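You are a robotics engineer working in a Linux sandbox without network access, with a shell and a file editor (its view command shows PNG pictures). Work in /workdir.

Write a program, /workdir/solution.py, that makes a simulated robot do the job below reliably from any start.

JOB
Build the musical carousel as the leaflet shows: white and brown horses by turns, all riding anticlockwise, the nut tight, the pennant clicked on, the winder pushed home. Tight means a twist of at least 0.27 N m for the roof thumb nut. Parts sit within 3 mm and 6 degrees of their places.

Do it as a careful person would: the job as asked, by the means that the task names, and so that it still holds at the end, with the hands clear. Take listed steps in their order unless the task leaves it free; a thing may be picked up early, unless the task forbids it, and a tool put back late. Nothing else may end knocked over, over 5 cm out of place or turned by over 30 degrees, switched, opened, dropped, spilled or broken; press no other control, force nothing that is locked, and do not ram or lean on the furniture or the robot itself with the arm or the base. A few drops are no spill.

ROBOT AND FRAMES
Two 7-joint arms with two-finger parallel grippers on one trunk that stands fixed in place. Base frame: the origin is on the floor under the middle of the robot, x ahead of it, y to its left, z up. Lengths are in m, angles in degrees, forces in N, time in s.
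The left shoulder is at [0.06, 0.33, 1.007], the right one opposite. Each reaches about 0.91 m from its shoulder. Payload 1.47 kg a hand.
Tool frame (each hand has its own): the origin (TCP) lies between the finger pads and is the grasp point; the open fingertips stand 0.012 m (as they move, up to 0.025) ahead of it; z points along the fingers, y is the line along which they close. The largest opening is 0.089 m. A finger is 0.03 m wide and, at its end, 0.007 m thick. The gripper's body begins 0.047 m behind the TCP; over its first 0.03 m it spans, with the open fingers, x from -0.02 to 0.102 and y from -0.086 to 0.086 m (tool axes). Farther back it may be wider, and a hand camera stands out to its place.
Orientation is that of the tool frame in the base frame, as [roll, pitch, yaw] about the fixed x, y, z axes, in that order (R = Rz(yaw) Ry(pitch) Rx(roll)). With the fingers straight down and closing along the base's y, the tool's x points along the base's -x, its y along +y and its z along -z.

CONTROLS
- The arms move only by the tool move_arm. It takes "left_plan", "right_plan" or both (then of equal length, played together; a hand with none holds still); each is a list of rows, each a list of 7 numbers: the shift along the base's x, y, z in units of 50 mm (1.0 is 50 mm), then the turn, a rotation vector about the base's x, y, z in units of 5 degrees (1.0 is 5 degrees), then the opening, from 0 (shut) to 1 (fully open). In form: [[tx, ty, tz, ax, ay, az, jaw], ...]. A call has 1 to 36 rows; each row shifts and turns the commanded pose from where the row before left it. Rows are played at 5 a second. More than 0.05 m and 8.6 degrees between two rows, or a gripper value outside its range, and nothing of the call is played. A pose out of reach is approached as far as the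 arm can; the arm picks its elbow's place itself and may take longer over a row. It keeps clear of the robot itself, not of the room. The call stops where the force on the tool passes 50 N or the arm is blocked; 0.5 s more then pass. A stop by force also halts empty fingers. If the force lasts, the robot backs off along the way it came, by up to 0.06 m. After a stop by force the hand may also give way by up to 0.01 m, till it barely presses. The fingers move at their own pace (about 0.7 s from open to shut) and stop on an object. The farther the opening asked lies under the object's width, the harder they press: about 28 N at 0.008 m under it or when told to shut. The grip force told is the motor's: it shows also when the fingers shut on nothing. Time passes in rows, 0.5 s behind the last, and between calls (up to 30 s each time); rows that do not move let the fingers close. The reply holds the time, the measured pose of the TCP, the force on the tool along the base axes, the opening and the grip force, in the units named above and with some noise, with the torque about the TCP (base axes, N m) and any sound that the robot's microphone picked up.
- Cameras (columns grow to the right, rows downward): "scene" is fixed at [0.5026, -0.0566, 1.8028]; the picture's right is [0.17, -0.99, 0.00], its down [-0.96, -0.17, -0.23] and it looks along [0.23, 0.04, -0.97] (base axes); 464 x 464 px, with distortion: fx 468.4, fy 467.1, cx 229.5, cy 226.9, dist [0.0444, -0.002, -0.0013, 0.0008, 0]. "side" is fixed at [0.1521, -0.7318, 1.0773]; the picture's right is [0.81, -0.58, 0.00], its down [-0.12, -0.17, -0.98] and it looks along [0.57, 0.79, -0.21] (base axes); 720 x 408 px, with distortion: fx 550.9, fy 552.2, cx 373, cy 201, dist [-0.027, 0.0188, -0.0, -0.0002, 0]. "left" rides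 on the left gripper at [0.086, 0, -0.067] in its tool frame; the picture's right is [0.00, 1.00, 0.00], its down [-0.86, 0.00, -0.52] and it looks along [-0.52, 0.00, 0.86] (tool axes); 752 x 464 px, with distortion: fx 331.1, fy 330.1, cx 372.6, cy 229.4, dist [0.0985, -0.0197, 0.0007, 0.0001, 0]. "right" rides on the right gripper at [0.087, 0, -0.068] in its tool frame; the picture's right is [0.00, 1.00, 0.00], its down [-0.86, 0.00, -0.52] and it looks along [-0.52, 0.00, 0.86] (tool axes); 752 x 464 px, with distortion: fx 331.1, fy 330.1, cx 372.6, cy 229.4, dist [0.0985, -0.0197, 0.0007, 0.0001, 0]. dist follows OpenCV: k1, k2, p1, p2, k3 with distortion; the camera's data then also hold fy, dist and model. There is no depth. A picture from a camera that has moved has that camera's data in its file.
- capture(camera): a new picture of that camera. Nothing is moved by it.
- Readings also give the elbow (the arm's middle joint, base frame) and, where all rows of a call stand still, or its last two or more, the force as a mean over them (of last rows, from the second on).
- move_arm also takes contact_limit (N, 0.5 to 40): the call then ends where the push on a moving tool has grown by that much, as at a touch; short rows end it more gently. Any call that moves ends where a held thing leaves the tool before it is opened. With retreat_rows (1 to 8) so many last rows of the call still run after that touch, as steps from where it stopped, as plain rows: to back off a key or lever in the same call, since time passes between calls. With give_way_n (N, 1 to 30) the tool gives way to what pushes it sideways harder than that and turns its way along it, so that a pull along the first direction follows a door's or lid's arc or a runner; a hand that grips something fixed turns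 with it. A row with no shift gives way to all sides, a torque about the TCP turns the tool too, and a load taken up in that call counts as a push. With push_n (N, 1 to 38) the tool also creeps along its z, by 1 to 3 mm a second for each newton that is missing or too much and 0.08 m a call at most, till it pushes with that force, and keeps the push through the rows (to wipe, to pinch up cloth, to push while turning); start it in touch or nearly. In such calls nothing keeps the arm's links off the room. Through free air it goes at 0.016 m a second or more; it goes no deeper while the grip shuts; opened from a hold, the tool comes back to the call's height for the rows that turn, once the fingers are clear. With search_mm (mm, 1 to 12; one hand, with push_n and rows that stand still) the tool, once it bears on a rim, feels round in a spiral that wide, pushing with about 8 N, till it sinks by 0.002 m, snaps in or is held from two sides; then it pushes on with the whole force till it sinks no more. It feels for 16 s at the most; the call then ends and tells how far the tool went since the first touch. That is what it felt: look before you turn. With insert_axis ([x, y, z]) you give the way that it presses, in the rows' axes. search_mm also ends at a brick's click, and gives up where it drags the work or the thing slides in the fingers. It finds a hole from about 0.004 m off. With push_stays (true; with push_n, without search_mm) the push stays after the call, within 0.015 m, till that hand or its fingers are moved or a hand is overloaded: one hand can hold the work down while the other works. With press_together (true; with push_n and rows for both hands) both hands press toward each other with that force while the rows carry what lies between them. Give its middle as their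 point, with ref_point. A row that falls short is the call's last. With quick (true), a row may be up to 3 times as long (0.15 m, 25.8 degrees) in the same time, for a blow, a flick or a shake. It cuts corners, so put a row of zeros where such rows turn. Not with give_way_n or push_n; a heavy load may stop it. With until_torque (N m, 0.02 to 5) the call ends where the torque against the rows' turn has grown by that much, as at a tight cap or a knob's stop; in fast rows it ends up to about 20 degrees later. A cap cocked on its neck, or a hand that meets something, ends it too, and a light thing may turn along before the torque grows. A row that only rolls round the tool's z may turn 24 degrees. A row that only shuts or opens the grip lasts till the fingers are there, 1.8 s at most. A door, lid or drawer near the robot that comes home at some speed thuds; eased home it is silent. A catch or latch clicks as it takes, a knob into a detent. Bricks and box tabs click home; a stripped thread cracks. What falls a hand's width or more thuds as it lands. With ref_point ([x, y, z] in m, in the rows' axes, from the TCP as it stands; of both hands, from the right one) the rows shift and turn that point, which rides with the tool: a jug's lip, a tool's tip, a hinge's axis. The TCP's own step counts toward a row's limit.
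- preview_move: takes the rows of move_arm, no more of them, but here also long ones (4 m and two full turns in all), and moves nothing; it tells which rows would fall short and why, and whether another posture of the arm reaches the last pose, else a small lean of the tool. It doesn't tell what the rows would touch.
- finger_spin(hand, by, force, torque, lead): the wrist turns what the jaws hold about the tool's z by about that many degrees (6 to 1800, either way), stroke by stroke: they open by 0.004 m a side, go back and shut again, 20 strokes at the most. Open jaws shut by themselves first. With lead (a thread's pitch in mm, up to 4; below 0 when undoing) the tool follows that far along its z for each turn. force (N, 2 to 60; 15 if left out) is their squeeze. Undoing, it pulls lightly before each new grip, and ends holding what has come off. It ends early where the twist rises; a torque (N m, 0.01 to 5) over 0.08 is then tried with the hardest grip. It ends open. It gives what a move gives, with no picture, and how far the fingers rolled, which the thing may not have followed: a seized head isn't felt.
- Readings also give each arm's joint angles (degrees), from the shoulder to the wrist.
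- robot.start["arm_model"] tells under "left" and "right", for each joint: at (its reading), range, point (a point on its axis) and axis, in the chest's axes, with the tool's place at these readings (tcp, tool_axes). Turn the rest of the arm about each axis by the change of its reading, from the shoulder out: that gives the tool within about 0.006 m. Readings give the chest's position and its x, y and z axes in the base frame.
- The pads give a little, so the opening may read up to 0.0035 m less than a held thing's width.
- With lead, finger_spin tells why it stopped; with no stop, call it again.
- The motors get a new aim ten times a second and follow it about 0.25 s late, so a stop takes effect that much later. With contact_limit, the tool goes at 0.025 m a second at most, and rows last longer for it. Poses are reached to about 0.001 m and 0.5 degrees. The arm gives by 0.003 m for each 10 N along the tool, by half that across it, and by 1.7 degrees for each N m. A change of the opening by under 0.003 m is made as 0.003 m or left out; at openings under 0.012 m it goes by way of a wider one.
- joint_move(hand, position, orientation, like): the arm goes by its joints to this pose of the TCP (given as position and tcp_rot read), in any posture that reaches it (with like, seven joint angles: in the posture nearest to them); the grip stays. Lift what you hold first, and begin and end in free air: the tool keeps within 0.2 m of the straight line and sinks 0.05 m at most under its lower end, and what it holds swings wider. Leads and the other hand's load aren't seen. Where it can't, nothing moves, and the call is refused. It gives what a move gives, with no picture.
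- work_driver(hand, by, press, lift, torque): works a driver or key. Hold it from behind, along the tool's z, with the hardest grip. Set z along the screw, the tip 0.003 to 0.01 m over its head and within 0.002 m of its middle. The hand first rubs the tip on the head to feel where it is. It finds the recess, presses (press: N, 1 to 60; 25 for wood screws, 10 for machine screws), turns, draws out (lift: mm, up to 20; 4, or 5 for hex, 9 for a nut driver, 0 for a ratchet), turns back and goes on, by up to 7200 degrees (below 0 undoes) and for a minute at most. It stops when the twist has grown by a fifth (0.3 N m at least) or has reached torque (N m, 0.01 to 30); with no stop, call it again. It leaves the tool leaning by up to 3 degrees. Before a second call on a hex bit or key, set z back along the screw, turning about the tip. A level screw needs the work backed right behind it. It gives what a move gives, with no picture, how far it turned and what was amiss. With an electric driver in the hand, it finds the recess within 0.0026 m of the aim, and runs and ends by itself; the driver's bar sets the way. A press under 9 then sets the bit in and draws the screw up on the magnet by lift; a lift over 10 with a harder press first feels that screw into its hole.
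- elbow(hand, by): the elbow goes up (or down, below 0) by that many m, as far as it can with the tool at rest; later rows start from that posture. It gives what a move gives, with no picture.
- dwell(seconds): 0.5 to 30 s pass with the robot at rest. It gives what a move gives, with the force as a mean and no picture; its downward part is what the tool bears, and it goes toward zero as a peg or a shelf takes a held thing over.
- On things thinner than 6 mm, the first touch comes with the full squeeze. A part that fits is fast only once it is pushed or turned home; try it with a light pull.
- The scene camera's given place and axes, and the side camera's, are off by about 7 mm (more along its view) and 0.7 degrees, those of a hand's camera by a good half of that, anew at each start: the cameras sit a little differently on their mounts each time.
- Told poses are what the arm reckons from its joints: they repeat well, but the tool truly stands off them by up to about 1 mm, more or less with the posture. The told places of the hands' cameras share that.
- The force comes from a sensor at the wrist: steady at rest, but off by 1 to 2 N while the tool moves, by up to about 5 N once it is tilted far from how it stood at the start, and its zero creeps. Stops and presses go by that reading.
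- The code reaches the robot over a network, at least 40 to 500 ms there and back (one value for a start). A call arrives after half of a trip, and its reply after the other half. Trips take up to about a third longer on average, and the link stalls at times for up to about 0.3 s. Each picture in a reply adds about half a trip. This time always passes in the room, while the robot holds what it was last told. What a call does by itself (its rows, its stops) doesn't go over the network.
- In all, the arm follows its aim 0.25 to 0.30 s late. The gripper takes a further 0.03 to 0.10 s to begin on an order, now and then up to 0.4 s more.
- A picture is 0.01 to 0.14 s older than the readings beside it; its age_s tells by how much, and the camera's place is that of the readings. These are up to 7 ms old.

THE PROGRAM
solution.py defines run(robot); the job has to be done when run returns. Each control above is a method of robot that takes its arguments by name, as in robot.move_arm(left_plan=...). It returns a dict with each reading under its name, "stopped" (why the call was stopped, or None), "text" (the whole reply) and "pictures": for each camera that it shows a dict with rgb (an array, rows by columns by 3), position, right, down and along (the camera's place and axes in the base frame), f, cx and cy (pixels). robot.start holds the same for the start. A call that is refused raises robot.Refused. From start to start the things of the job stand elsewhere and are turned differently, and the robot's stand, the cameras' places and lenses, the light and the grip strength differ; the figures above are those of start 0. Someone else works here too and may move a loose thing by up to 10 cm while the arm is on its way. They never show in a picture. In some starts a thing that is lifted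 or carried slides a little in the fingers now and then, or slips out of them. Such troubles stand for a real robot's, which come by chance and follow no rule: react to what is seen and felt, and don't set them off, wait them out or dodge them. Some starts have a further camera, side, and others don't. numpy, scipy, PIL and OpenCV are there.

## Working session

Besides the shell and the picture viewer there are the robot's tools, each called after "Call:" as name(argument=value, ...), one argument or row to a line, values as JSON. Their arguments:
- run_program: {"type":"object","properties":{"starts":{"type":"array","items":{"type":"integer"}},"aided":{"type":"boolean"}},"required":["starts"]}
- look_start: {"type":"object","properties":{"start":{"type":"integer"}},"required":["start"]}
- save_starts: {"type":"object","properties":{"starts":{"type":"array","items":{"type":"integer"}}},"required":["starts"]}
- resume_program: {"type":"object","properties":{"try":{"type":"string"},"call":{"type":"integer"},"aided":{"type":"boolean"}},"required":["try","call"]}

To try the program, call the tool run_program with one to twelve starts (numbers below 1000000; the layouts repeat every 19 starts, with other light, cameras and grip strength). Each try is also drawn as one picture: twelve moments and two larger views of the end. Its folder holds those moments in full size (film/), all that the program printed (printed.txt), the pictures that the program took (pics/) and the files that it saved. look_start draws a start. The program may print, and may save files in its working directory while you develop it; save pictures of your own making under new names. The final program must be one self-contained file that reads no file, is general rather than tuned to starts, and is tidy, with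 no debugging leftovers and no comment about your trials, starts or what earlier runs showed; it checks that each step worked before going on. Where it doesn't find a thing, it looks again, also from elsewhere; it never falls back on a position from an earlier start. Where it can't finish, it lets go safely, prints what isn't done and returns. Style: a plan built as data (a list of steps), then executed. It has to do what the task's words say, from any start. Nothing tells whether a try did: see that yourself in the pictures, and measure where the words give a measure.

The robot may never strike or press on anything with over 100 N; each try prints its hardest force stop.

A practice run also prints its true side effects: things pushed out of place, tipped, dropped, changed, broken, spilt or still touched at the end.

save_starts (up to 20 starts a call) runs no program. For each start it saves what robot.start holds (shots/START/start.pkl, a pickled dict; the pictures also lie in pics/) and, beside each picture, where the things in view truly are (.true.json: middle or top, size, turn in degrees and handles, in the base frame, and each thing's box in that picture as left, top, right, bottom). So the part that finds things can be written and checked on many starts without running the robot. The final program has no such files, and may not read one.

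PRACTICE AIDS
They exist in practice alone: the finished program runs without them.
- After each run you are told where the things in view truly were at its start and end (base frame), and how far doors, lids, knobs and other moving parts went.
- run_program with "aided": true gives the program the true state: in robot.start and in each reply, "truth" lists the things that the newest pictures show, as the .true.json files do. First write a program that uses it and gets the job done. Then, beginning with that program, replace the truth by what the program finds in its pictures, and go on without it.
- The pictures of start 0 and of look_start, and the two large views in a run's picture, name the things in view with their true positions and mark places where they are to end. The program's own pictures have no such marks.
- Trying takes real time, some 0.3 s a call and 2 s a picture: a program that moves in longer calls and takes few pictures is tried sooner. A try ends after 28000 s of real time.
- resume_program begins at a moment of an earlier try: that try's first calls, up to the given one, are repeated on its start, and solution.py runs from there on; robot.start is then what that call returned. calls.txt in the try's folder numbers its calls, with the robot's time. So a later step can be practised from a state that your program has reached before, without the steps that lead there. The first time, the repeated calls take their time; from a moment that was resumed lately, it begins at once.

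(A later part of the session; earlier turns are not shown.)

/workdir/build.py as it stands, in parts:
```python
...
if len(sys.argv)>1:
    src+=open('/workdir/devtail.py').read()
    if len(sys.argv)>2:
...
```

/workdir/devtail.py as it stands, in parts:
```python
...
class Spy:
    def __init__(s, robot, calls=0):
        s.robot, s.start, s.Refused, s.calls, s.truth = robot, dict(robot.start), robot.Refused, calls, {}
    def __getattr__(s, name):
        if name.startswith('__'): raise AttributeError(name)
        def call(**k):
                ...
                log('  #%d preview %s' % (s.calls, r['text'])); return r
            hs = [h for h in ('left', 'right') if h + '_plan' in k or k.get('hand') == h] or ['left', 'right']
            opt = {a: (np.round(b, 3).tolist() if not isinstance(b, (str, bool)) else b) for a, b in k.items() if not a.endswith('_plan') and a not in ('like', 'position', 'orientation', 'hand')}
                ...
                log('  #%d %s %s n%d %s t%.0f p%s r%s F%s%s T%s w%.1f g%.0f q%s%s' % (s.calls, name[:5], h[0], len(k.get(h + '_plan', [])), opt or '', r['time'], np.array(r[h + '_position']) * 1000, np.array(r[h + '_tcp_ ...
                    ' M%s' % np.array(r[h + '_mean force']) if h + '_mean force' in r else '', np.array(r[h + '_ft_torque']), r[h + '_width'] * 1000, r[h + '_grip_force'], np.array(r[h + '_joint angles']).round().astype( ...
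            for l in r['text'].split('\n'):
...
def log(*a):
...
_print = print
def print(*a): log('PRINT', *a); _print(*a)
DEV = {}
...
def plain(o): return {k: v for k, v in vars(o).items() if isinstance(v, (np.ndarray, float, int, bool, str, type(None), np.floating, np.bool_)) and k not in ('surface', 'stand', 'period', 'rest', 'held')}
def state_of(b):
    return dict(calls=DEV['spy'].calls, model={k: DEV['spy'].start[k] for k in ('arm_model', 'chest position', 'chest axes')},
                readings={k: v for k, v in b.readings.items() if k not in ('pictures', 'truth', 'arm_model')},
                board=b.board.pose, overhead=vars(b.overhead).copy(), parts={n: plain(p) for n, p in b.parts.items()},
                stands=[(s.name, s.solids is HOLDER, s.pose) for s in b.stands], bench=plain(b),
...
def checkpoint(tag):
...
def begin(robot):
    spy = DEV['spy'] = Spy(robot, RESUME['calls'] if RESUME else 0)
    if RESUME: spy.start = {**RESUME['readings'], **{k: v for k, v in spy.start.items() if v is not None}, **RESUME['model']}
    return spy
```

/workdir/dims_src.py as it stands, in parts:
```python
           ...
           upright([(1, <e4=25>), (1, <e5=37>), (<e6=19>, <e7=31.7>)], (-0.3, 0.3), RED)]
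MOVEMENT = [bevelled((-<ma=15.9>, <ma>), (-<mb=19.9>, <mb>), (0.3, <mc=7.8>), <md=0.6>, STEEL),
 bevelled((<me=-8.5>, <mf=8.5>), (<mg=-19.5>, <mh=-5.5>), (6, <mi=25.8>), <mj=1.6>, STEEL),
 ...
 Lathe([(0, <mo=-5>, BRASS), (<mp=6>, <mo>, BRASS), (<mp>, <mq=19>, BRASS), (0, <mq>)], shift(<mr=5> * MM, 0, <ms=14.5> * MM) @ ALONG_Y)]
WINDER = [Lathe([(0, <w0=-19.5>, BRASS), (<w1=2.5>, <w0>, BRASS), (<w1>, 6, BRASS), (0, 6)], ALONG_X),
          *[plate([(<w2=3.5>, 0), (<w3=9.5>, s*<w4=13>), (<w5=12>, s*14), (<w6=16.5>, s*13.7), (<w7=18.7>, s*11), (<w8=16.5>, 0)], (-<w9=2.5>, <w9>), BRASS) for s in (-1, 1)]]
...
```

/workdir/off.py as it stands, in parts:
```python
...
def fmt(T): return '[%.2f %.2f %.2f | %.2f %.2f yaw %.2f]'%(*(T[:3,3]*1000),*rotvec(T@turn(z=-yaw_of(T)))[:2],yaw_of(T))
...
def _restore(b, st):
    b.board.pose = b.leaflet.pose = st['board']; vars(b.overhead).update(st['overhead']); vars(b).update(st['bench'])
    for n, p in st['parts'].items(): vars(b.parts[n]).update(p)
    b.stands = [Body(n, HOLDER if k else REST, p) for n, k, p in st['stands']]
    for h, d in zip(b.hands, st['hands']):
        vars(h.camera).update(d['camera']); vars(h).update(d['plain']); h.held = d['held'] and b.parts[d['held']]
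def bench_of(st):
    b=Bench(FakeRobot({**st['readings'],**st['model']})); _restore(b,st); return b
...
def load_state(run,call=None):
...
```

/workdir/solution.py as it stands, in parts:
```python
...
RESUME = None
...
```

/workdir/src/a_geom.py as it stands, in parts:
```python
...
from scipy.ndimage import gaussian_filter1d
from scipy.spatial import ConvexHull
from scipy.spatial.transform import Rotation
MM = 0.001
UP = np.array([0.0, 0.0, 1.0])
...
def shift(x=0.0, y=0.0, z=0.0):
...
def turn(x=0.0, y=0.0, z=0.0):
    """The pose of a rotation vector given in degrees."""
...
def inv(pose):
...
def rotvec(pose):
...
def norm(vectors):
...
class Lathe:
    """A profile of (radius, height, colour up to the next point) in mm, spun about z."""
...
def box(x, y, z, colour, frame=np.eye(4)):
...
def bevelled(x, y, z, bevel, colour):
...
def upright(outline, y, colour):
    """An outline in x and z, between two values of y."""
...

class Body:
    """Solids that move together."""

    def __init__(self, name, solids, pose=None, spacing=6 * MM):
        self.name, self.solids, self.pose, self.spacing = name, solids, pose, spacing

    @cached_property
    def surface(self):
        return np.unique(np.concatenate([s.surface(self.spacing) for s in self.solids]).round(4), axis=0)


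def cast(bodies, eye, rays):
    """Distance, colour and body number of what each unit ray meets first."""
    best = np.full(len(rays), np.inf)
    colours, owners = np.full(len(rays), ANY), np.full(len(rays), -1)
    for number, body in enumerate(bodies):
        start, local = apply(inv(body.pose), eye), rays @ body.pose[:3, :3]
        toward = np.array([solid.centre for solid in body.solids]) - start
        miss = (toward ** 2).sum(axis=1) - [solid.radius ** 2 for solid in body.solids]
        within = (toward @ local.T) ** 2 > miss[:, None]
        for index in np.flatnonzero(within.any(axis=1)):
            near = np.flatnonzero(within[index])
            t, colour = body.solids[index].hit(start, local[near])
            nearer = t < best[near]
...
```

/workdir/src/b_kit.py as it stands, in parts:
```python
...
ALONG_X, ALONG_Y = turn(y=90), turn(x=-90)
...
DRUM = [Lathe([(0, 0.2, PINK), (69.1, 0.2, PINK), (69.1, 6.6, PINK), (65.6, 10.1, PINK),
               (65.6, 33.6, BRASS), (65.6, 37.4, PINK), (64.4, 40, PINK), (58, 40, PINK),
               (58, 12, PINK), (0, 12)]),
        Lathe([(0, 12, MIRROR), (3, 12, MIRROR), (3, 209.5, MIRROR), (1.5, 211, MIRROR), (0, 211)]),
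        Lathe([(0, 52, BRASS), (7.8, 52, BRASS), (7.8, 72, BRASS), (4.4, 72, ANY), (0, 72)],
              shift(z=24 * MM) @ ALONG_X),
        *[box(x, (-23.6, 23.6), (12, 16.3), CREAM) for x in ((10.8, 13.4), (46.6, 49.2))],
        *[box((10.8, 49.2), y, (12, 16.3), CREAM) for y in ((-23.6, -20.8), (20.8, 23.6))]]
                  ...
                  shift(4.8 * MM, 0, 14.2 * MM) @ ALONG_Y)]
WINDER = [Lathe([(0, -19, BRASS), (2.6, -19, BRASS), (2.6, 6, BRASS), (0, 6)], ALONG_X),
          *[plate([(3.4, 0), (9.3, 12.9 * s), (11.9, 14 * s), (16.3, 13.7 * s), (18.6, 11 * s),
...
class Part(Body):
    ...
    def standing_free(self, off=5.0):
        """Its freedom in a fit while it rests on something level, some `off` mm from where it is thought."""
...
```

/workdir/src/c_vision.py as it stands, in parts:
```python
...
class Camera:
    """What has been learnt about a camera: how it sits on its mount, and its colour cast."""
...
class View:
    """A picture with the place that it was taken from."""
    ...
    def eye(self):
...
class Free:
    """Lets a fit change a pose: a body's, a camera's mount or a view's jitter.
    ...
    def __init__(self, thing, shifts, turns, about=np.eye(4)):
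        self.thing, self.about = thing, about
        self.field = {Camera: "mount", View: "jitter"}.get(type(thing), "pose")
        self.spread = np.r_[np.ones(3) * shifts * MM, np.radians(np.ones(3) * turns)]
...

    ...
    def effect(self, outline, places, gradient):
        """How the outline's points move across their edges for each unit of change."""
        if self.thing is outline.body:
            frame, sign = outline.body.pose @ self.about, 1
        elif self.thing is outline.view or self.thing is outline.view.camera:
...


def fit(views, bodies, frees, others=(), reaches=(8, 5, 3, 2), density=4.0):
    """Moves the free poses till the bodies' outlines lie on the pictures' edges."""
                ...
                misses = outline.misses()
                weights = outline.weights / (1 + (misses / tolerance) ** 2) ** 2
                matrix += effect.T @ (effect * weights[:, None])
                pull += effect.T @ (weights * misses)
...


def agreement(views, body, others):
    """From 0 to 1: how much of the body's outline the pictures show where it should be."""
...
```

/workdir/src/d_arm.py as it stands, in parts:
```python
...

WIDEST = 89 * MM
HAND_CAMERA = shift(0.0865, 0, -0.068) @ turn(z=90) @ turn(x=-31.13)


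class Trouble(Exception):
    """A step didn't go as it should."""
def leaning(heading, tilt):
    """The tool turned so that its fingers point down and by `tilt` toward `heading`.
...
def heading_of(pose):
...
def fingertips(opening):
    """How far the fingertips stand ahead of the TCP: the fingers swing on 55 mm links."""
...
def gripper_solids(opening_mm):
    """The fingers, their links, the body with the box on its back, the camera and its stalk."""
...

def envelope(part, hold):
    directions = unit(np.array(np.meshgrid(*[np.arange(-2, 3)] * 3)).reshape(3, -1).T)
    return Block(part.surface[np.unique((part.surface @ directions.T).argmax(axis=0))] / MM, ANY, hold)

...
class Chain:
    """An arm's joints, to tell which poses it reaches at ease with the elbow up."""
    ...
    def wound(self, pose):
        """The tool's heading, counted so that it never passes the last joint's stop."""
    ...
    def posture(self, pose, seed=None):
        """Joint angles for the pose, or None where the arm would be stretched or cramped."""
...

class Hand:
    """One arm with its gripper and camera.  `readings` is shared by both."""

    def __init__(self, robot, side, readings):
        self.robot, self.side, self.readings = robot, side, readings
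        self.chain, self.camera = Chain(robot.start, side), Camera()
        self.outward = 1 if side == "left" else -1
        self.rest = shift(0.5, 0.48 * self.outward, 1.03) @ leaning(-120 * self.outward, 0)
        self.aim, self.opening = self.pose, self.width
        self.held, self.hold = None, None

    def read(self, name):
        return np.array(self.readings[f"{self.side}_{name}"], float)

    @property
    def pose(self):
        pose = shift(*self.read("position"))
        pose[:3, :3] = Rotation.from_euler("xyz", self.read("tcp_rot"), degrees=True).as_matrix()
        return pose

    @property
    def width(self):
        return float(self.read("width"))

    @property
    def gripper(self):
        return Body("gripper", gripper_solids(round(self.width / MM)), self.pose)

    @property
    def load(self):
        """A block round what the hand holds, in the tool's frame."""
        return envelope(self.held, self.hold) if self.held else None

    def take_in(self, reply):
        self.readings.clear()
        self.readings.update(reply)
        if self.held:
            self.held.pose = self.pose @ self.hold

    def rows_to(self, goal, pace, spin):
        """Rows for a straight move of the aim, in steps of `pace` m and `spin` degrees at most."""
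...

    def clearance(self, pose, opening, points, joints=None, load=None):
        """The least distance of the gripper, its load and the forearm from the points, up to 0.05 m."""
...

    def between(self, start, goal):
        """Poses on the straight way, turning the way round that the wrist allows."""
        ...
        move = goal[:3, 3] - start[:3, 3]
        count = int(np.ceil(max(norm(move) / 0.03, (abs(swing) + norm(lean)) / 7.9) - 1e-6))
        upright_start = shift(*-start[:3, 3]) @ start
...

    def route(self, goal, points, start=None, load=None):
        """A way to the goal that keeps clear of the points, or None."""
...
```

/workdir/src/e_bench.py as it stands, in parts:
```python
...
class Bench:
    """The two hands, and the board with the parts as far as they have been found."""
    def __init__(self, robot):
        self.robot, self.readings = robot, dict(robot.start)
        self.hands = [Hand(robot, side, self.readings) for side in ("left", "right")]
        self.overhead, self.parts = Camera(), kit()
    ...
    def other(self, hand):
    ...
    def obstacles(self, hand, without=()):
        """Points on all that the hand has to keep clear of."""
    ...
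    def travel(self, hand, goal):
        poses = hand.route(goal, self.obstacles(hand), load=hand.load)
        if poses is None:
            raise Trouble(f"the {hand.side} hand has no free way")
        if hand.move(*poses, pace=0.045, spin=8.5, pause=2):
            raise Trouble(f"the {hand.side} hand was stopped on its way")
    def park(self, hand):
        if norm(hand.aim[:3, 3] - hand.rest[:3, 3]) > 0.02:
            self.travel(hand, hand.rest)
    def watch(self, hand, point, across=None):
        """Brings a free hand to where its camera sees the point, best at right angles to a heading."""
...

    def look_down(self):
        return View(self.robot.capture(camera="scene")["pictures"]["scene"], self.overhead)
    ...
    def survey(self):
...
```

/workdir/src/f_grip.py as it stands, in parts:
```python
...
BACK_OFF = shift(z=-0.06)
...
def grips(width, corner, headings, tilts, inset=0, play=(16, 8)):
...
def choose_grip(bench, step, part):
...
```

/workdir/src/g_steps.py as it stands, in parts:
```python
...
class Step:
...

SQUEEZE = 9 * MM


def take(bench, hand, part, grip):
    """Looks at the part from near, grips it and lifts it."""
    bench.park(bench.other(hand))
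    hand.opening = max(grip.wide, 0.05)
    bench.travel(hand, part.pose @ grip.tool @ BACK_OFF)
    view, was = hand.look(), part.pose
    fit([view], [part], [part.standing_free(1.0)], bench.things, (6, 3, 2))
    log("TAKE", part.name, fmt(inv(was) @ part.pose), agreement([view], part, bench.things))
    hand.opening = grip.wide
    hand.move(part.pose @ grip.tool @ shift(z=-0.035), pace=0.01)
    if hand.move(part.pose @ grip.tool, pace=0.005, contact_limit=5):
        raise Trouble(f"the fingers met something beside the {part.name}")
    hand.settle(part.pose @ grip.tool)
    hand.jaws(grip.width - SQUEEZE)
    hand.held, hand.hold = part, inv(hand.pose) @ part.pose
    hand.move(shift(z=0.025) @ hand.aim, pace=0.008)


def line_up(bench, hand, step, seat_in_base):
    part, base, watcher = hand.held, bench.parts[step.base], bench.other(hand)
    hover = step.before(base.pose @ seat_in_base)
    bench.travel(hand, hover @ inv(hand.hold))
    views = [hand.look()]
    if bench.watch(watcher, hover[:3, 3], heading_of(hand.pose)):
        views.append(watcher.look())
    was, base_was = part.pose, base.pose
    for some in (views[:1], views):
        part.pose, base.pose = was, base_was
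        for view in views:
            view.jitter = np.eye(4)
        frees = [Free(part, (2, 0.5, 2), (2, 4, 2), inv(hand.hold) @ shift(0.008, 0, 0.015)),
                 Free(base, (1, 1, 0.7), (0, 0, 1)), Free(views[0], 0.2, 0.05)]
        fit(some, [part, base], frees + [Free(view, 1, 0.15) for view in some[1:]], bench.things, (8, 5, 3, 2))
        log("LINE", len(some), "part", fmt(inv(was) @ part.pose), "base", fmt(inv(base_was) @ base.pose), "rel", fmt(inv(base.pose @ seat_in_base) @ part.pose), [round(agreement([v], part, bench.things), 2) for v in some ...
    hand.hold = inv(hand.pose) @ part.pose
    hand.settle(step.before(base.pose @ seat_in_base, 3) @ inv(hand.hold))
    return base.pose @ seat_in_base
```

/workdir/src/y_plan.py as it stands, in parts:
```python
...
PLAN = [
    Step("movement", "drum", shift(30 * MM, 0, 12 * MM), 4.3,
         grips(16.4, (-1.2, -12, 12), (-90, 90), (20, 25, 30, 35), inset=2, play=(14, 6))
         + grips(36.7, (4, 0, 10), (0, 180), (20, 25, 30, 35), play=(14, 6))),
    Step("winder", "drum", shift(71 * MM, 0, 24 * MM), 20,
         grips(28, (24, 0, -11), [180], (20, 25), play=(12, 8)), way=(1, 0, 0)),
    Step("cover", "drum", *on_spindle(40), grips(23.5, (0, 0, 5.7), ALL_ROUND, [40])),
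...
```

```bash
cd /workdir; python - <<'E'
import re
def sub(f,a,b,n=1):
    s=open(f).read(); assert a in s,(f,a); open(f,'w').write(s.replace(a,b) if n==0 else s.replace(a,b,n))
def cut(f,a,b,new):
    s=open(f).read(); i=s.index(a); j=s.index(b,i) if b else len(s); open(f,'w').write(s[:i]+new+s[j:])
open('ed.py','w').write('''def sub(f,a,b,n=1):
    f=f if '.' in f else __import__('glob').glob('/workdir/src/%s_*.py'%f)[0]
    s=open(f).read(); assert a in s,(f,a); open(f,'w').write(s.replace(a,b) if n==0 else s.replace(a,b,n))
def cut(f,a,b,new):
    f=f if '.' in f else __import__('glob').glob('/workdir/src/%s_*.py'%f)[0]
    s=open(f).read(); i=s.index(a); j=s.index(b,i) if b else len(s); open(f,'w').write(s[:i]+new+s[j:])
''')
from ed import *
cut('b','MOVEMENT =','WINDER =','''MOVEMENT = [bevelled((-15.7, 15.7), (-19.7, 19.7), (0.3, 7.9), 0.6, STEEL),
            bevelled((-8.8, 8.8), (-19.5, -6.1), (6, 25.7), 1.6, STEEL),
            box((-15, -1), (-4, 18), (7, 10.4), STEEL),
            Lathe([(0, -4.8, BRASS), (5.9, -4.8, BRASS), (5.9, 18.9, BRASS), (0, 18.9)],
                  shift(5 * MM, 0, 14.3 * MM) @ ALONG_Y)]
''')
sub('b','(12, 16.3), CREAM','(12, 18.7), CREAM',0)
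sub('b','(2.6, -19, BRASS), (2.6, 6, BRASS)','(2.9, -19, BRASS), (2.9, 6, BRASS)')
cut('a','class Body:','    @cached_property','''class Body:
    """Solids that move together.  A body that is attached to a parent moves with it."""

    def __init__(self, name, solids, pose=None, spacing=6 * MM):
        self.name, self.solids, self.spacing = name, solids, spacing
        self.parent, self.local = None, pose

    @property
    def pose(self):
        return self.parent.pose @ self.local if self.parent else self.local

    @pose.setter
    def pose(self, pose):
        self.local = inv(self.parent.pose) @ pose if self.parent else pose

    def attach(self, parent):
        pose, self.parent = self.pose, parent
        self.pose = pose

    def rides_on(self, thing):
        return self is thing or isinstance(self.parent, Body) and self.parent.rides_on(thing)

''')
sub('c','.get(type(thing), "pose")','.get(type(thing), "local")')
sub('c','''        if self.thing is outline.body:
            frame, sign = outline.body.pose @ self.about, 1''','''        if outline.body.rides_on(self.thing):
            frame, sign = self.thing.pose @ self.about, 1''')
sub('c','''                weights = outline.weights / (1 + (misses / tolerance) ** 2) ** 2
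''','''                doubt = (0.5 ** 2 + (0.2 * MM * norm(gradient)) ** 2) * max(1, len(misses) / 25)
                weights = outline.weights / (1 + (misses / tolerance) ** 2) ** 2 / doubt
''')
cut('d','class Hand:','    def clearance','''class Hand:
    """One arm with its gripper and camera.  `error` is how the tool was last seen off its told pose."""

    def __init__(self, robot, side):
        self.robot, self.side = robot, side
        self.chain, self.camera = Chain(robot.start, side), Camera()
        self.outward = 1 if side == "left" else -1
        self.rest = shift(0.5, 0.48 * self.outward, 1.03) @ leaning(-120 * self.outward, 0)
        self.error, self.held = np.eye(4), None
        self.take_in(robot.start)
        self.opening = self.width

    def read(self, name):
        return np.array(self.reply[f"{self.side}_{name}"], float)

    def take_in(self, reply):
        self.reply = reply
        self.told, self.width = shift(*self.read("position")), float(self.read("width"))
        self.told[:3, :3] = Rotation.from_euler("xyz", self.read("tcp_rot"), degrees=True).as_matrix()

    @property
    def pose(self):
        return self.error @ self.told

    @property
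    def gripper(self):
        return Body("gripper", gripper_solids(round(self.width / MM)), self.pose)

    @property
    def load(self):
        """A block round what the hand holds, in the tool's frame."""
        return envelope(self.held) if self.held else None

    def bringing(self, pose):
        """The tool's pose that has the held part at this pose."""
        return pose @ inv(self.held.local)

    def play(self, rows, **options):
        """Plays the rows; tells why they were cut short, or None."""
        jaw = float(np.clip(self.opening / WIDEST, 0, 1))
        for first in range(0, len(rows), 36):
            plan = [[float(value) for value in row] + [jaw] for row in rows[first:first + 36]]
            self.take_in(self.robot.move_arm(**{f"{self.side}_plan": plan}, **options))
            if self.reply["stopped"]:
                return self.reply["stopped"]
        return None

    def move(self, *goals, pace=0.045, spin=8.5, pause=0, **options):
        """Goes straight from goal to goal, in rows of `pace` m and `spin` degrees at most."""
        rows = []
        for start, goal in zip((self.pose, *goals), goals):
            move, twist = goal[:3, 3] - start[:3, 3], rotvec(goal @ inv(start))
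            count = int(max(norm(move) / pace, norm(twist) / spin)) + 1
            rows += [[*move / count / 0.05, *twist / count / 5]] * count
        return self.play(rows + [STILL] * pause, **options)

    def settle(self, goal):
        """Goes to a nearby pose as exactly as the arm's steps allow."""
        for _ in range(4):
            if (np.abs(goal[:3, 3] - self.pose[:3, 3]).max() < 0.55 * MM
                    and np.abs(rotvec(goal @ inv(self.pose))).max() < 0.35):
                break
            self.move(goal, pace=0.015, pause=1)

    def jaws(self, opening):
        self.opening = opening
        self.play([STILL] * 2)

    def swing(self, goal):
        """Goes to a pose in free air by the joints, which also sets the elbow upright."""
        angles = Rotation.from_matrix(goal[:3, :3]).as_euler("xyz", degrees=True)
        self.take_in(self.robot.joint_move(hand=self.side, position=goal[:3, 3].tolist(),
                                           orientation=angles.tolist(),
                                           like=self.chain.posture(goal).tolist()))

    def look(self):
        picture = self.robot.capture(camera=self.side)["pictures"][self.side]
        fingers = Body("fingers", gripper_solids(round(self.width / MM))[:5], self.told)
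        return View(picture, self.camera, [fingers], self.told @ HAND_CAMERA)

''')
sub('d','WIDEST = 89 * MM\n','WIDEST = 89 * MM\nSTILL = [0] * 6\n')
sub('d','def envelope(part, hold):','def envelope(part):'); sub('d','/ MM, ANY, hold)','/ MM, ANY, part.local)')
sub('d','self.aim','self.pose',0); sub('e','hand.aim','hand.pose',0); sub('e',', pace=0.045, spin=8.5','',0)
sub('e','''        self.robot, self.readings = robot, dict(robot.start)
        self.hands = [Hand(robot, side, self.readings) for side in ("left", "right")]''','''        self.robot, self.hands = robot, [Hand(robot, side) for side in ("left", "right")]''')
sub('e','''    def look_down(self):''','''    def look(self, hand, frees=(), reaches=(6, 3, 2)):
        """Takes a picture, and from the things in it learns where the hand truly is."""
        view = hand.look()
        view.fingers.append(self.other(hand).gripper)
        held = [each.held for each in self.hands if each.held]
        fit([view], [thing for thing in self.things if thing not in held], [Free(view, 1, 0.1), *frees],
            held, reaches, density=6)
        hand.error = view.pose @ inv(view.told @ hand.camera.mount)
        view.fingers[0].pose = hand.pose
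        return view

    def look_down(self):''')
cut('g','SQUEEZE',None,'''SQUEEZE = 9 * MM


def take(bench, hand, part, grip):
    """Looks at the part from near, grips it and lifts it."""
    bench.park(bench.other(hand))
    hand.opening = max(grip.wide, 0.05)
    bench.travel(hand, part.pose @ grip.tool @ BACK_OFF)
    was = part.pose
    view = bench.look(hand, [part.standing_free(0.5)])
    log("TAKE", part.name, fmt(inv(was) @ part.pose), "err", fmt(inv(hand.told) @ hand.pose), round(agreement([view], part, bench.things), 2))
    hand.opening = grip.wide
    hand.move(part.pose @ grip.tool @ shift(z=-0.035), pace=0.01)
    if hand.move(part.pose @ grip.tool, pace=0.005, contact_limit=5):
        raise Trouble(f"the fingers met something beside the {part.name}")
    hand.settle(part.pose @ grip.tool)
    hand.jaws(grip.width - SQUEEZE)
    off = inv(hand.pose) @ part.pose @ grip.tool
    hand.held, part.parent = part, hand
    part.local = shift(off[0, 3], 0, off[2, 3]) @ turn(y=rotvec(off)[1]) @ inv(grip.tool)
    hand.move(shift(z=0.025) @ hand.pose, pace=0.008)


def line_up(bench, hand, step, seat):
    part, base, watcher = hand.held, bench.parts[step.base], bench.other(hand)
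    hover = step.before(base.pose @ seat)
    bench.travel(hand, hand.bringing(hover))
    was, base_was = part.local, base.pose
    views = [bench.look(hand, [base.standing_free(0.5)])]
    log("err", fmt(inv(hand.told) @ hand.pose), "base", fmt(inv(base_was) @ base.pose))
    if bench.watch(watcher, hover[:3, 3], heading_of(hand.pose)):
        views.append(bench.look(watcher, [base.standing_free(0.5)]))
        log("err", fmt(inv(watcher.told) @ watcher.pose), "base", fmt(inv(base_was) @ base.pose))
    for some, k in ((views[:1], 8), (views, 8), (views[:1], 1), (views, 1)):
        part.local = was
        fit(some, [part], [Free(part, (0.5 * k, 0.3, 0.5 * k), (0.5, 0.7 * k, 0.5), inv(was) @ shift(0.008, 0, 0.015))], bench.things)
        log("LINE", len(some), k, fmt(inv(was) @ part.local), [round(float(agreement([v], part, bench.things)), 2) for v in views])
    hand.settle(hand.bringing(step.before(base.pose @ seat, 3)))
    return base.pose @ seat


def release(bench, hand, grip, base):
    part, hand.held = hand.held, None
    part.attach(base)
    hand.jaws(grip.loose)
    hand.move(hand.pose @ BACK_OFF, pace=0.015, pause=2)
''')
cut('y','    Step("movement"','    Step("winder"','''    Step("movement", "drum", shift(30 * MM, 0, 12 * MM), 7,
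         grips(39.5, (3, 0, 11), (0, 180), (20, 25, 30, 35), play=(14, 5))),
''')
for f in ('devtail.py','off.py'):
    s=open(f).read()
    s=s.replace("    for n, p in st['parts'].items(): vars(b.parts[n]).update(p)\n","    for n, p in st['parts'].items():\n        p = dict(p)\n        if 'pose' in p: p['local'] = p.pop('pose')\n        vars(b.parts[n]).update(p); b.parts[n].parent = {**b.parts, 'left': b.hands[0], 'right': b.hands[1], None: None}[p.get('parent')]\n")
    s=s.replace("parts={n: plain(p) for","parts={n: dict(plain(p), parent=p.parent and getattr(p.parent, 'name', None) or p.parent and p.parent.side) for")
    s=s.replace("b.readings.items()","DEV['spy'].last.items()").replace("robot.Refused, calls, {}\n","robot.Refused, calls, {}; s.last = s.start\n").replace("            hs = [h for","            s.last = r\n            hs = [h for")
    s=s.replace("**RESUME['model']}\n","**RESUME['model']}; spy.last = spy.start\n")
    open(f,'w').write(s)
open('devtail.py','a').write('''def truth(*words):
    T = DEV['spy'].truth; T = T if isinstance(T, list) else T.get('things', [])
    log('TRUTH', *['%s %s yaw %s tilt %s z%s;' % (x['name'], x['centre'], x['yaw'], x['tilt'], x['foot_top_z']) for x in T if any(w in x['name'] for w in words)])
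''')
sub('devtail.py',"' STOP ' + str(r['stopped'])","' STOP ' + str(r['stopped']).split('; the commanded pose now lies')[0].replace('the force on the tool changed by as much as was asked', 'touch')")
E
python t6.py 6.0 | cut -c1-600
cat > exp/m1.py <<'E'
def run(robot):
    b = Bench(begin(robot))
    b.survey(); checkpoint('survey')
    st = PLAN[0]; p = b.parts[st.part]; base = b.parts[st.base]
    h, g, seat = choose_grip(b, st, p)
    take(b, h, p, g); checkpoint('taken')
    seat = line_up(b, h, st, inv(base.pose) @ seat); checkpoint('lined'); truth('movement', 'l drum')
    h.move(h.bringing(seat @ shift(z=-2*MM)), pace=0.002, contact_limit=5)
    log('at', fmt(inv(seat) @ p.pose))
    h.play([STILL]*5, push_n=6, search_mm=3, insert_axis=[0,0,-1])
    log('at', fmt(inv(seat) @ p.pose))
    release(b, h, g, base); b.look(h); truth('movement', 'l drum'); checkpoint('placed')
    st = PLAN[1]; p = b.parts[st.part]
    h, g, seat = choose_grip(b, st, p)
    take(b, h, p, g); checkpoint('taken')
    seat = line_up(b, h, st, inv(base.pose) @ seat); checkpoint('lined'); truth('winder', 'l drum')
    h.move(h.bringing(seat), pace=0.002, contact_limit=3)
    log('at', fmt(inv(seat) @ p.pose)); h.play([STILL]*3)
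    b.look(b.other(h)); truth('winder', 'l drum', 'movement'); checkpoint('in')
E
python build.py m1
```

```text
6.0 16.2s [704.32 -11.18 748.30 | 0.00 0.00 yaw -90.95] [-1.30 1.77 -9.86 | -0.26 -0.24 yaw 0.07] [0.70 -0.81 -6.05 | 0.22 0.28 yaw -0.24]
    drum -0.1 -0.1 -0 0.83; cove -280.3 70.1 -0 0.86; plat -283.4 -90.1 0 0.85; roof 274.9 59.7 0 0.89; colu 284.2 -65.3 -0 0.65; move -165.3 -125.3 -0 0.68; fw 315.2 -130.4 -0 0.85; sw 134.6 -130.2 0 0.79; fb 179.6 -65.2 -0 0.75; sb 224.7 -130.2 -0 0.74; wind -164.4 -50.0 -0 0.71; nut -90.0 -130.1 -0 0.88; penn 39.9 -130.2 1 0.81;
1358 lines
```

Call:
run_program(
  starts=[0],
  aided=true,
)

```text
start 0: the program crashed; ended at 144 s after 45 calls; force stops 0; side effects: none; picture: runs/008_start0/film.png
truly, at the start (base frame, m): carousel drum middle [0.704, -0.012, 0.854], turned -91.0 degrees; music movement middle [0.582, 0.157, 0.762], turned -91.0 degrees; drum cover middle [0.779, 0.268, 0.756], turned -91.0 degrees; carousel platform middle [0.62, 0.274, 0.758], turned -91.0 degrees; white carousel horse middle [0.573, -0.146, 0.797], turned -91.0 degrees; brown carousel horse middle [0.572, -0.236, 0.797], turned -91.0 degrees; white carousel horse middle [0.57, -0.326, 0.797], turned -91.0 degrees; brown carousel horse middle [0.637, -0.192, 0.797], turned -91.0 degrees; mirror column middle [0.634, -0.295, 0.792], turned -91.0 degrees; carousel roof middle [0.759, -0.287, 0.769], turned -91.0 degrees; carousel winder middle [0.657, 0.155, 0.764], turned -91.0 degrees; roof thumb nut middle [0.576, 0.082, 0.761], turned -91.0 degrees; carousel pennant middle [0.573, -0.055, 0.768], turned -91.0 degrees; carousel project board middle [0.704, -0.011, 0.751], turned -91.0 degrees
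truly, at the end (base frame, m): carousel drum middle [0.7, -0.012, 0.854], turned -92.0 degrees; music movement middle [0.699, -0.041, 0.774], turned -93.0 degrees; drum cover middle [0.779, 0.268, 0.756], turned -91.0 degrees; carousel platform middle [0.62, 0.274, 0.758], turned -91.0 degrees; white carousel horse middle [0.573, -0.146, 0.797], turned -91.0 degrees; brown carousel horse middle [0.572, -0.236, 0.797], turned -91.0 degrees; white carousel horse middle [0.57, -0.326, 0.797], turned -91.0 degrees; brown carousel horse middle [0.637, -0.192, 0.797], turned -91.0 degrees; mirror column middle [0.634, -0.294, 0.792], turned -91.0 degrees; carousel roof middle [0.759, -0.287, 0.769], turned -91.0 degrees; carousel winder middle [0.657, 0.155, 0.764], turned -91.0 degrees; roof thumb nut middle [0.576, 0.082, 0.761], turned -91.0 degrees; carousel pennant middle [0.573, -0.055, 0.768], turned -91.0 degrees; carousel project board middle [0.704, -0.011, 0.751], turned -91.0 degrees; carousel leaflet middle [1.025, -0.029, 0.873], turned -96.0 degrees
Traceback (most recent call last):
  File "solution.py", line 1354, in run
    take(b, h, p, g); checkpoint('taken')
    ~~~~^^^^^^^^^^^^
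  File "solution.py", line 1191, in take
    bench.travel(hand, part.pose @ grip.tool @ BACK_OFF)
    ~~~~~~~~~~~~^^^^^^^^^^^^^^^^^^^^^^^^^^^^^^^^^^^^^^^^
  File "solution.py", line 972, in travel
    raise Trouble(f"the {hand.side} hand has no free way")
<run_path>.Trouble: the right hand has no free way
```

```bash
cd /workdir; sed -n '/CHECKPOINT 25/,$p' runs/008_start0/log.txt | sed 's/ q\[[^]]*\]//' | cut -c1-260
```

```text
CHECKPOINT 25 survey cpu 17
 #26 move_ r n30 t92 p[580. 131.1 842.2] r[180. 24.6 -91. ] F[0.3 0.1 -0.1] M[0.49 0.13 -0.32] T[0. 0.06 0.02] w52.6 g0
 #27 capture right
TAKE movement [-0.08 0.12 0.14 | 0.00 0.00 yaw 0.27] err [0.42 0.52 0.26 | -0.03 -0.01 yaw -0.03] 0.53
 #28 move_ r n3 t93 p[583. 142.6 819.4] r[-180. 25.2 -91. ] F[0.1 0.1 -0.2] T[0. 0.02 0.01] w52.6 g0
 #29 move_ r n7 {'contact_limit': 5} t95 p[581.9 156.8 788.3] r[-180. 25.2 -91. ] F[0.1 0.1 0. ] T[-0.01 0.01 0.01] w52.6 g0
 #30 move_ r n2 t96 p[582.9 156.9 788.2] r[-179.9 24.7 -91. ] F[0.3 0.2 -0.1] T[-0.02 0.03 0.01] w52.6 g0
 #31 move_ r n2 t98 p[582.8 156.9 788.1] r[-179.9 24.7 -91. ] F[0.3 0.2 -0.2] M[0.2 0.14 -0.14] T[0.01 0.04 0.02] w38.6 g28
 #32 move_ r n4 t100 p[582.6 157.2 812.4] r[-179.9 24.7 -91. ] F[-0.2 0.1 -0.6] T[-0.01 -0.02 -0.02] w38.6 g28
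CHECKPOINT 32 taken cpu 17
 #33 move_ r n30 t106 p[704.6 -40.3 813.4] r[179.8 24.6 -91.2] F[0.2 0.1 -0.6] M[0.24 0.11 -0.76] T[0. 0.02 0.01] w38.6 g28
 #34 capture right
err [0.03 0.40 0.52 | -0.06 -0.03 yaw -0.02] base [-0.15 -0.11 -0.12 | 0.00 0.00 yaw 0.03]
 #35 move_ l n24 t112 p[654.2 47.3 873.8] r[-179.5 29.7 119.8] F[0. -0.3 0.2] M[0.26 -0.25 -0.01] T[0.05 0.01 0.02] w88.9 g0
 #36 capture left
err [0.08 0.31 0.01 | -0.12 -0.01 yaw 0.04] base [-0.29 0.01 -0.25 | 0.00 0.00 yaw 0.01]
LINE 1 8 [-0.11 0.28 0.13 | 0.08 0.47 yaw 0.03] [0.57, 0.33]
LINE 2 8 [-0.12 0.31 0.13 | 0.11 0.32 yaw 0.02] [0.58, 0.33]
LINE 1 1 [-0.04 0.28 0.11 | 0.06 0.03 yaw 0.02] [0.58, 0.33]
LINE 2 1 [-0.06 0.29 0.11 | 0.09 0.04 yaw 0.01] [0.58, 0.33]
 #37 move_ r n2 t114 p[704. -41.5 810.3] r[-179.8 24.7 -91. ] F[0.3 -0.1 -0.5] T[0.01 0.03 0.03] w38.6 g28
 #38 move_ r n2 t115 p[703.9 -40.1 809.6] r[179.7 24.6 -91.2] F[0.2 0.2 -0.5] T[-0.02 0.02 0.02] w38.6 g28
 #39 move_ r n2 t116 p[703.9 -41. 809.6] r[-179.8 24.7 -91. ] F[0.1 0.1 -0.8] T[0.01 0.02 0.01] w38.6 g28
CHECKPOINT 39 lined cpu 18
TRUTH carousel drum [0.704, -0.012, 0.854] yaw -91.0 tilt 0 z[0.749, 0.96]; music movement [0.705, -0.041, 0.787] yaw -91.0 tilt 0 z[0.774, 0.801];
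 #40 move_ r n6 {'contact_limit': 5} t118 p[704.3 -40.9 800.1] r[-179.8 24.7 -91. ] F[-1. -0.2 2.2] T[-0.07 0.07 0.02] w38.6 g27
at [0.14 0.40 0.17 | 0.22 0.06 yaw 0.02]
 #41 move_ r n5 {'push_n': 6, 'search_mm': 3, 'insert_axis': [0, 0, -1]} t135 p[698.3 -39. 799.3] r[-179.8 24.3 -90.8] F[-1.1 -5.9 6.9] M[0.12 -1. 5.42] T[-0.07 -0.03 -0.06] w38.6 g27
  | the right tool went since the first touch: [-0.0057, 0.0016, -0.0006]
at [-1.37 -5.63 -0.63 | 0.23 -0.34 yaw 0.22]
 #42 move_ r n2 t137 p[698.3 -39. 799.3] r[-179.8 24.3 -90.8] F[0.2 0. -0.3] M[0.24 0.08 -0.06] T[0.02 0.02 0.01] w44.1 g0
 #43 move_ r n7 t139 p[694.6 -58. 848.9] r[-179.9 24.8 -91.4] F[0.2 0.3 0. ] M[0.08 0.14 -0.02] T[-0.02 0.03 0.02] w44.1 g0
 #44 capture right
TRUTH carousel drum [0.7, -0.012, 0.854] yaw -92.0 tilt 0 z[0.749, 0.96]; music movement [0.699, -0.041, 0.774] yaw -93.0 tilt 0 z[0.761, 0.787];
CHECKPOINT 44 placed cpu 18
 #45 move_ l n24 t144 p[499.2 479.5 1029.6] r[180. 0.3 60.4] F[0.2 -0.3 0. ] M[0.08 0.19 0.08] T[0.03 0.02 0. ] w88.9 g0
```

```bash
cd /workdir
python - <<'E'
from ed import *
cut('d','    def route',None,'''    def route(self, goal, points):
        """The shortest way to the goal over some stops in free air that keeps clear of the points, or None."""
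        start, load = self.pose, self.load
        margins = [min(0.02, self.clearance(end, self.opening, points, load=load) - 2 * MM) for end in (start, goal)]

        def passable(poses):
            joints = None
            for pose in poses:
                margin = min(0.02, *[least + 0.15 * max(0, norm(pose[:3, 3] - end[:3, 3]) - 0.04)
                                     for least, end in zip(margins, (start, goal))])
                joints = self.chain.posture(pose, joints)
                if joints is None or self.clearance(pose, self.opening, points, joints, load) < margin:
                    return False
            return True

        stops = []
        for end in (start, goal):
            places = [end[:3, 3] + rise * way for rise in (0.04, 0.09, 0.15, 0.22) for way in (UP, -end[:3, 2])]
            places += product((0.54, 0.62), self.outward * np.array([-0.1, 0.05, 0.2, 0.35]), (0.9, 1.0, 1.08))
            stops += [shift(*(place - end[:3, 3])) @ end for place in places]
        stops = [start, goal] + [stop for stop in stops if passable([stop])]
        spots = np.array([[*stop[:3, 3], self.chain.wound(stop) / 300] for stop in stops])
        lengths, legs = norm(spots[:, None] - spots) + 0.03, {}
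        for _ in range(400):
            before, path = dijkstra(lengths, indices=0, return_predecessors=True)[1], [1]
            while path[0] > 0:
                path.insert(0, before[path[0]])
            if path[0] < 0:
                break
            for a, b in zip(path, path[1:]):
                if (a, b) not in legs:
                    legs[a, b] = passable(self.between(stops[a], stops[b], 0.012))
                    lengths[a, b] *= legs[a, b]
            if all(legs[leg] for leg in zip(path, path[1:])):
                return [pose for a, b in zip(path, path[1:]) for pose in self.between(stops[a], stops[b]) + [stops[b]]]
        return None
''')
sub('d','def between(self, start, goal):','def between(self, start, goal, pace=0.03):'); sub('d','max(norm(move) / 0.03,','max(norm(move) / pace,')
sub('a','from scipy.spatial import','from scipy.sparse.csgraph import dijkstra\nfrom scipy.spatial import')
sub('e',', load=hand.load)',')'); sub('e','pause=2','pause=1',0)
E
cat > t7.py <<'E'
from off import *
b=load_state(8); b.hands[0].told=b.hands[0].rest
st=PLAN[1]; p=b.parts[st.part]; h,g,seat=choose_grip(b,st,p); h.opening=.05
t=time.time(); R=h.route(p.pose@g.tool@BACK_OFF,b.obstacles(h)); print(time.time()-t,[tuple((r[:3,3]*1000).round().astype(int).tolist()) for r in R])
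E
python t7.py
cat > exp/m1.py <<'E'
def run(robot):
    b = Bench(begin(robot))
    st = PLAN[1]; p = b.parts[st.part]; base = b.parts[st.base]
    b.look(b.hands[1], [base.standing_free(5)], (16, 10, 6, 3, 2)); log(fmt(base.pose))
    h, g, seat = choose_grip(b, st, p); o = b.other(h)
    take(b, h, p, g); checkpoint('taken')
    seat = line_up(b, h, st, inv(base.pose) @ seat); checkpoint('lined'); truth('winder', 'l drum')
    o.opening = 0.04
    back = base.pose @ shift(-np.sqrt(65.6**2 - 20**2) * MM - 0.5 * MM, 0, 24 * MM) @ leaning(0, 20) @ shift(0.015, 0, -fingertips(0.04))
    b.travel(o, base.pose @ shift(-0.02, 0, 0.01) @ inv(base.pose) @ back); b.look(o, [base.standing_free(0.5)])
    o.move(back, pace=0.004, contact_limit=3)
    h.move(h.bringing(seat), pace=0.002, contact_limit=6)
    log('at', fmt(inv(seat) @ p.pose)); b.robot.dwell(seconds=0.5)
    b.look(h, [base.standing_free(2)]); truth('winder', 'l drum', 'movement'); checkpoint('in')
    log('rel', fmt(inv(base.pose) @ p.pose))
    for i in range(8):
        d = -base.pose[:3, 0] * 1.0 / 50
        r = b.robot.move_arm(right_plan=[[*d, 0, 0, 0, h.opening / WIDEST]] + [[0] * 6 + [h.opening / WIDEST]] * 2, left_plan=[[*-d, 0, 0, 0, o.opening / WIDEST]] + [[0] * 6 + [o.opening / WIDEST]] * 2)
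        h.take_in(r); o.take_in(r)
        if r['stopped'] or norm(h.read('force')) > 36: break
    b.look(h, [base.standing_free(2)]); truth('winder', 'l drum', 'movement'); log('rel', fmt(inv(base.pose) @ p.pose)); checkpoint('pressed')
E
python build.py m1 8 44
```

```text
0.6713707447052002 [(675, -56, 861), (657, -54, 874), (638, -52, 887), (620, -50, 900), (620, -50, 900), (607, -25, 900), (593, 0, 900), (580, 25, 900), (567, 50, 900), (553, 75, 900), (540, 100, 900), (540, 100, 900), (563, 103, 887), (587, 106, 875), (610, 110, 862), (634, 113, 850), (657, 116, 837), (657, 116, 837)]
1366 lines
```

Call:
resume_program(
  try="008_start0",
  call=44,
  aided=true,
)

```text
start 0: the program crashed; ended at 144 s after 2 calls; force stops 0; side effects: none; picture: runs/009_start0/film.png
truly, at the start (base frame, m): carousel drum middle [0.704, -0.012, 0.854], turned -91.0 degrees; music movement middle [0.582, 0.157, 0.762], turned -91.0 degrees; drum cover middle [0.779, 0.268, 0.756], turned -91.0 degrees; carousel platform middle [0.62, 0.274, 0.758], turned -91.0 degrees; white carousel horse middle [0.573, -0.146, 0.797], turned -91.0 degrees; brown carousel horse middle [0.572, -0.236, 0.797], turned -91.0 degrees; white carousel horse middle [0.57, -0.326, 0.797], turned -91.0 degrees; brown carousel horse middle [0.637, -0.192, 0.797], turned -91.0 degrees; mirror column middle [0.634, -0.295, 0.792], turned -91.0 degrees; carousel roof middle [0.759, -0.287, 0.769], turned -91.0 degrees; carousel winder middle [0.657, 0.155, 0.764], turned -91.0 degrees; roof thumb nut middle [0.576, 0.082, 0.761], turned -91.0 degrees; carousel pennant middle [0.573, -0.055, 0.768], turned -91.0 degrees; carousel project board middle [0.704, -0.011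, 0.751], turned -91.0 degrees
truly, at the end (base frame, m): carousel drum middle [0.7, -0.012, 0.854], turned -92.0 degrees; music movement middle [0.699, -0.041, 0.774], turned -93.0 degrees; drum cover middle [0.779, 0.268, 0.756], turned -91.0 degrees; carousel platform middle [0.62, 0.274, 0.758], turned -91.0 degrees; white carousel horse middle [0.573, -0.146, 0.797], turned -91.0 degrees; brown carousel horse middle [0.572, -0.236, 0.797], turned -91.0 degrees; white carousel horse middle [0.57, -0.326, 0.797], turned -91.0 degrees; brown carousel horse middle [0.637, -0.192, 0.797], turned -91.0 degrees; mirror column middle [0.634, -0.294, 0.792], turned -91.0 degrees; carousel roof middle [0.759, -0.287, 0.769], turned -91.0 degrees; carousel winder middle [0.657, 0.155, 0.764], turned -91.0 degrees; roof thumb nut middle [0.576, 0.082, 0.761], turned -91.0 degrees; carousel pennant middle [0.573, -0.055, 0.768], turned -91.0 degrees; carousel project board middle [0.704, -0.011, 0.751], turned -91.0 degrees; carousel leaflet middle [1.025, -0.029, 0.873], turned -96.0 degrees
Traceback (most recent call last):
  File "solution.py", line 1351, in run
    take(b, h, p, g); checkpoint('taken')
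    ~~~~^^^^^^^^^^^^
  File "solution.py", line 1197, in take
    bench.travel(hand, part.pose @ grip.tool @ BACK_OFF)
    ~~~~~~~~~~~~^^^^^^^^^^^^^^^^^^^^^^^^^^^^^^^^^^^^^^^^
  File "solution.py", line 978, in travel
    raise Trouble(f"the {hand.side} hand has no free way")
<run_path>.Trouble: the right hand has no free way
```

```bash
cd /workdir; cat > lg.sh <<'E'
#!/bin/bash
# lg.sh RUN[.START] [from-pattern]: compact log
r=${1%%.*}; s=${1#*.}; [ "$s" = "$1" ] && s='*'
sed -n "/${2:-.}/,\$p" /workdir/runs/$(printf %03d $r)_start$s/log.txt | sed 's/ q\[[^]]*\]//; s/ r\[[^]]*\]//; s/move_ //; s/contact_limit/cl/' | grep -v ' capture ' | cut -c1-${W:-230}
E
chmod +x lg.sh; ls runs | tail -1; ./lg.sh 9
```

```text
009_start0
[700.16 -10.42 748.35 | 0.00 0.00 yaw -83.06]
 #46 l n19 t144 p[499.5 479. 1029.9] F[0.2 -0.1 -0.1] M[0.1 0.05 0.16] T[0.01 0.02 0. ] w88.9 g0
```

```bash
cd /workdir; python - <<'E'
from ed import *
sub('y','grips(28, (24, 0, -11), [180], (20, 25), play=(12, 8))','grips(28, (24, 0, -11), [180], [25]) + grips(28, (21.5, 0, -11), [180], [35])')
sub('exp/m1.py',"    b.look(b.hands[1], [base","    b.parts['movement'].local = PLAN[0].seat\n    b.look(b.hands[1], [base")
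open('devtail.py','a').write('''def guarded(f):
    def run(robot):
        try: f(robot)
        except Exception: log(traceback.format_exc()[-700:]); _print('EXCEPTION')
    return run
''')
sub('exp/m1.py','def run','@guarded\ndef run')
E
python build.py m1 8 44
```

```text
1373 lines
```

Call:
resume_program(
  try="008_start0",
  call=44,
  aided=true,
)

```text
start 0: the program ran to its end; ended at 144 s after 2 calls; force stops 0; side effects: none; picture: runs/010_start0/film.png
truly, at the start (base frame, m): carousel drum middle [0.704, -0.012, 0.854], turned -91.0 degrees; music movement middle [0.582, 0.157, 0.762], turned -91.0 degrees; drum cover middle [0.779, 0.268, 0.756], turned -91.0 degrees; carousel platform middle [0.62, 0.274, 0.758], turned -91.0 degrees; white carousel horse middle [0.573, -0.146, 0.797], turned -91.0 degrees; brown carousel horse middle [0.572, -0.236, 0.797], turned -91.0 degrees; white carousel horse middle [0.57, -0.326, 0.797], turned -91.0 degrees; brown carousel horse middle [0.637, -0.192, 0.797], turned -91.0 degrees; mirror column middle [0.634, -0.295, 0.792], turned -91.0 degrees; carousel roof middle [0.759, -0.287, 0.769], turned -91.0 degrees; carousel winder middle [0.657, 0.155, 0.764], turned -91.0 degrees; roof thumb nut middle [0.576, 0.082, 0.761], turned -91.0 degrees; carousel pennant middle [0.573, -0.055, 0.768], turned -91.0 degrees; carousel project board middle [0.704, -0.011, 0.751], turned -91.0 degrees
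truly, at the end (base frame, m): carousel drum middle [0.7, -0.012, 0.854], turned -92.0 degrees; music movement middle [0.699, -0.041, 0.774], turned -93.0 degrees; drum cover middle [0.779, 0.268, 0.756], turned -91.0 degrees; carousel platform middle [0.62, 0.274, 0.758], turned -91.0 degrees; white carousel horse middle [0.573, -0.146, 0.797], turned -91.0 degrees; brown carousel horse middle [0.572, -0.236, 0.797], turned -91.0 degrees; white carousel horse middle [0.57, -0.326, 0.797], turned -91.0 degrees; brown carousel horse middle [0.637, -0.192, 0.797], turned -91.0 degrees; mirror column middle [0.634, -0.294, 0.792], turned -91.0 degrees; carousel roof middle [0.759, -0.287, 0.769], turned -91.0 degrees; carousel winder middle [0.657, 0.155, 0.764], turned -91.0 degrees; roof thumb nut middle [0.576, 0.082, 0.761], turned -91.0 degrees; carousel pennant middle [0.573, -0.055, 0.768], turned -91.0 degrees; carousel project board middle [0.704, -0.011, 0.751], turned -91.0 degrees; carousel leaflet middle [1.025, -0.029, 0.873], turned -96.0 degrees
EXCEPTION
```

```bash
cd /workdir; ./lg.sh 10
```

```text
[700.09 -10.40 748.45 | 0.00 0.00 yaw -92.46]
 #46 l n19 t144 p[499.8 478.9 1030.3] F[0.2 -0.3 -0.1] M[0.06 0.06 0.15] T[0.04 0.02 0. ] w88.9 g0
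Traceback (most recent call last):
 File "solution.py", line 1347, in run
 try: f(robot)
   ~^^^^^^^
 File "solution.py", line 1358, in run
 take(b, h, p, g); checkpoint('taken')
 ~~~~^^^^^^^^^^^^
 File "solution.py", line 1197, in take
 bench.travel(hand, part.pose @ grip.tool @ BACK_OFF)
 ~~~~~~~~~~~~^^^^^^^^^^^^^^^^^^^^^^^^^^^^^^^^^^^^^^^^
 File "solution.py", line 978, in travel
 raise Trouble(f"the {hand.side} hand has no free way")
<run_path>.Trouble: the right hand has no free way
```

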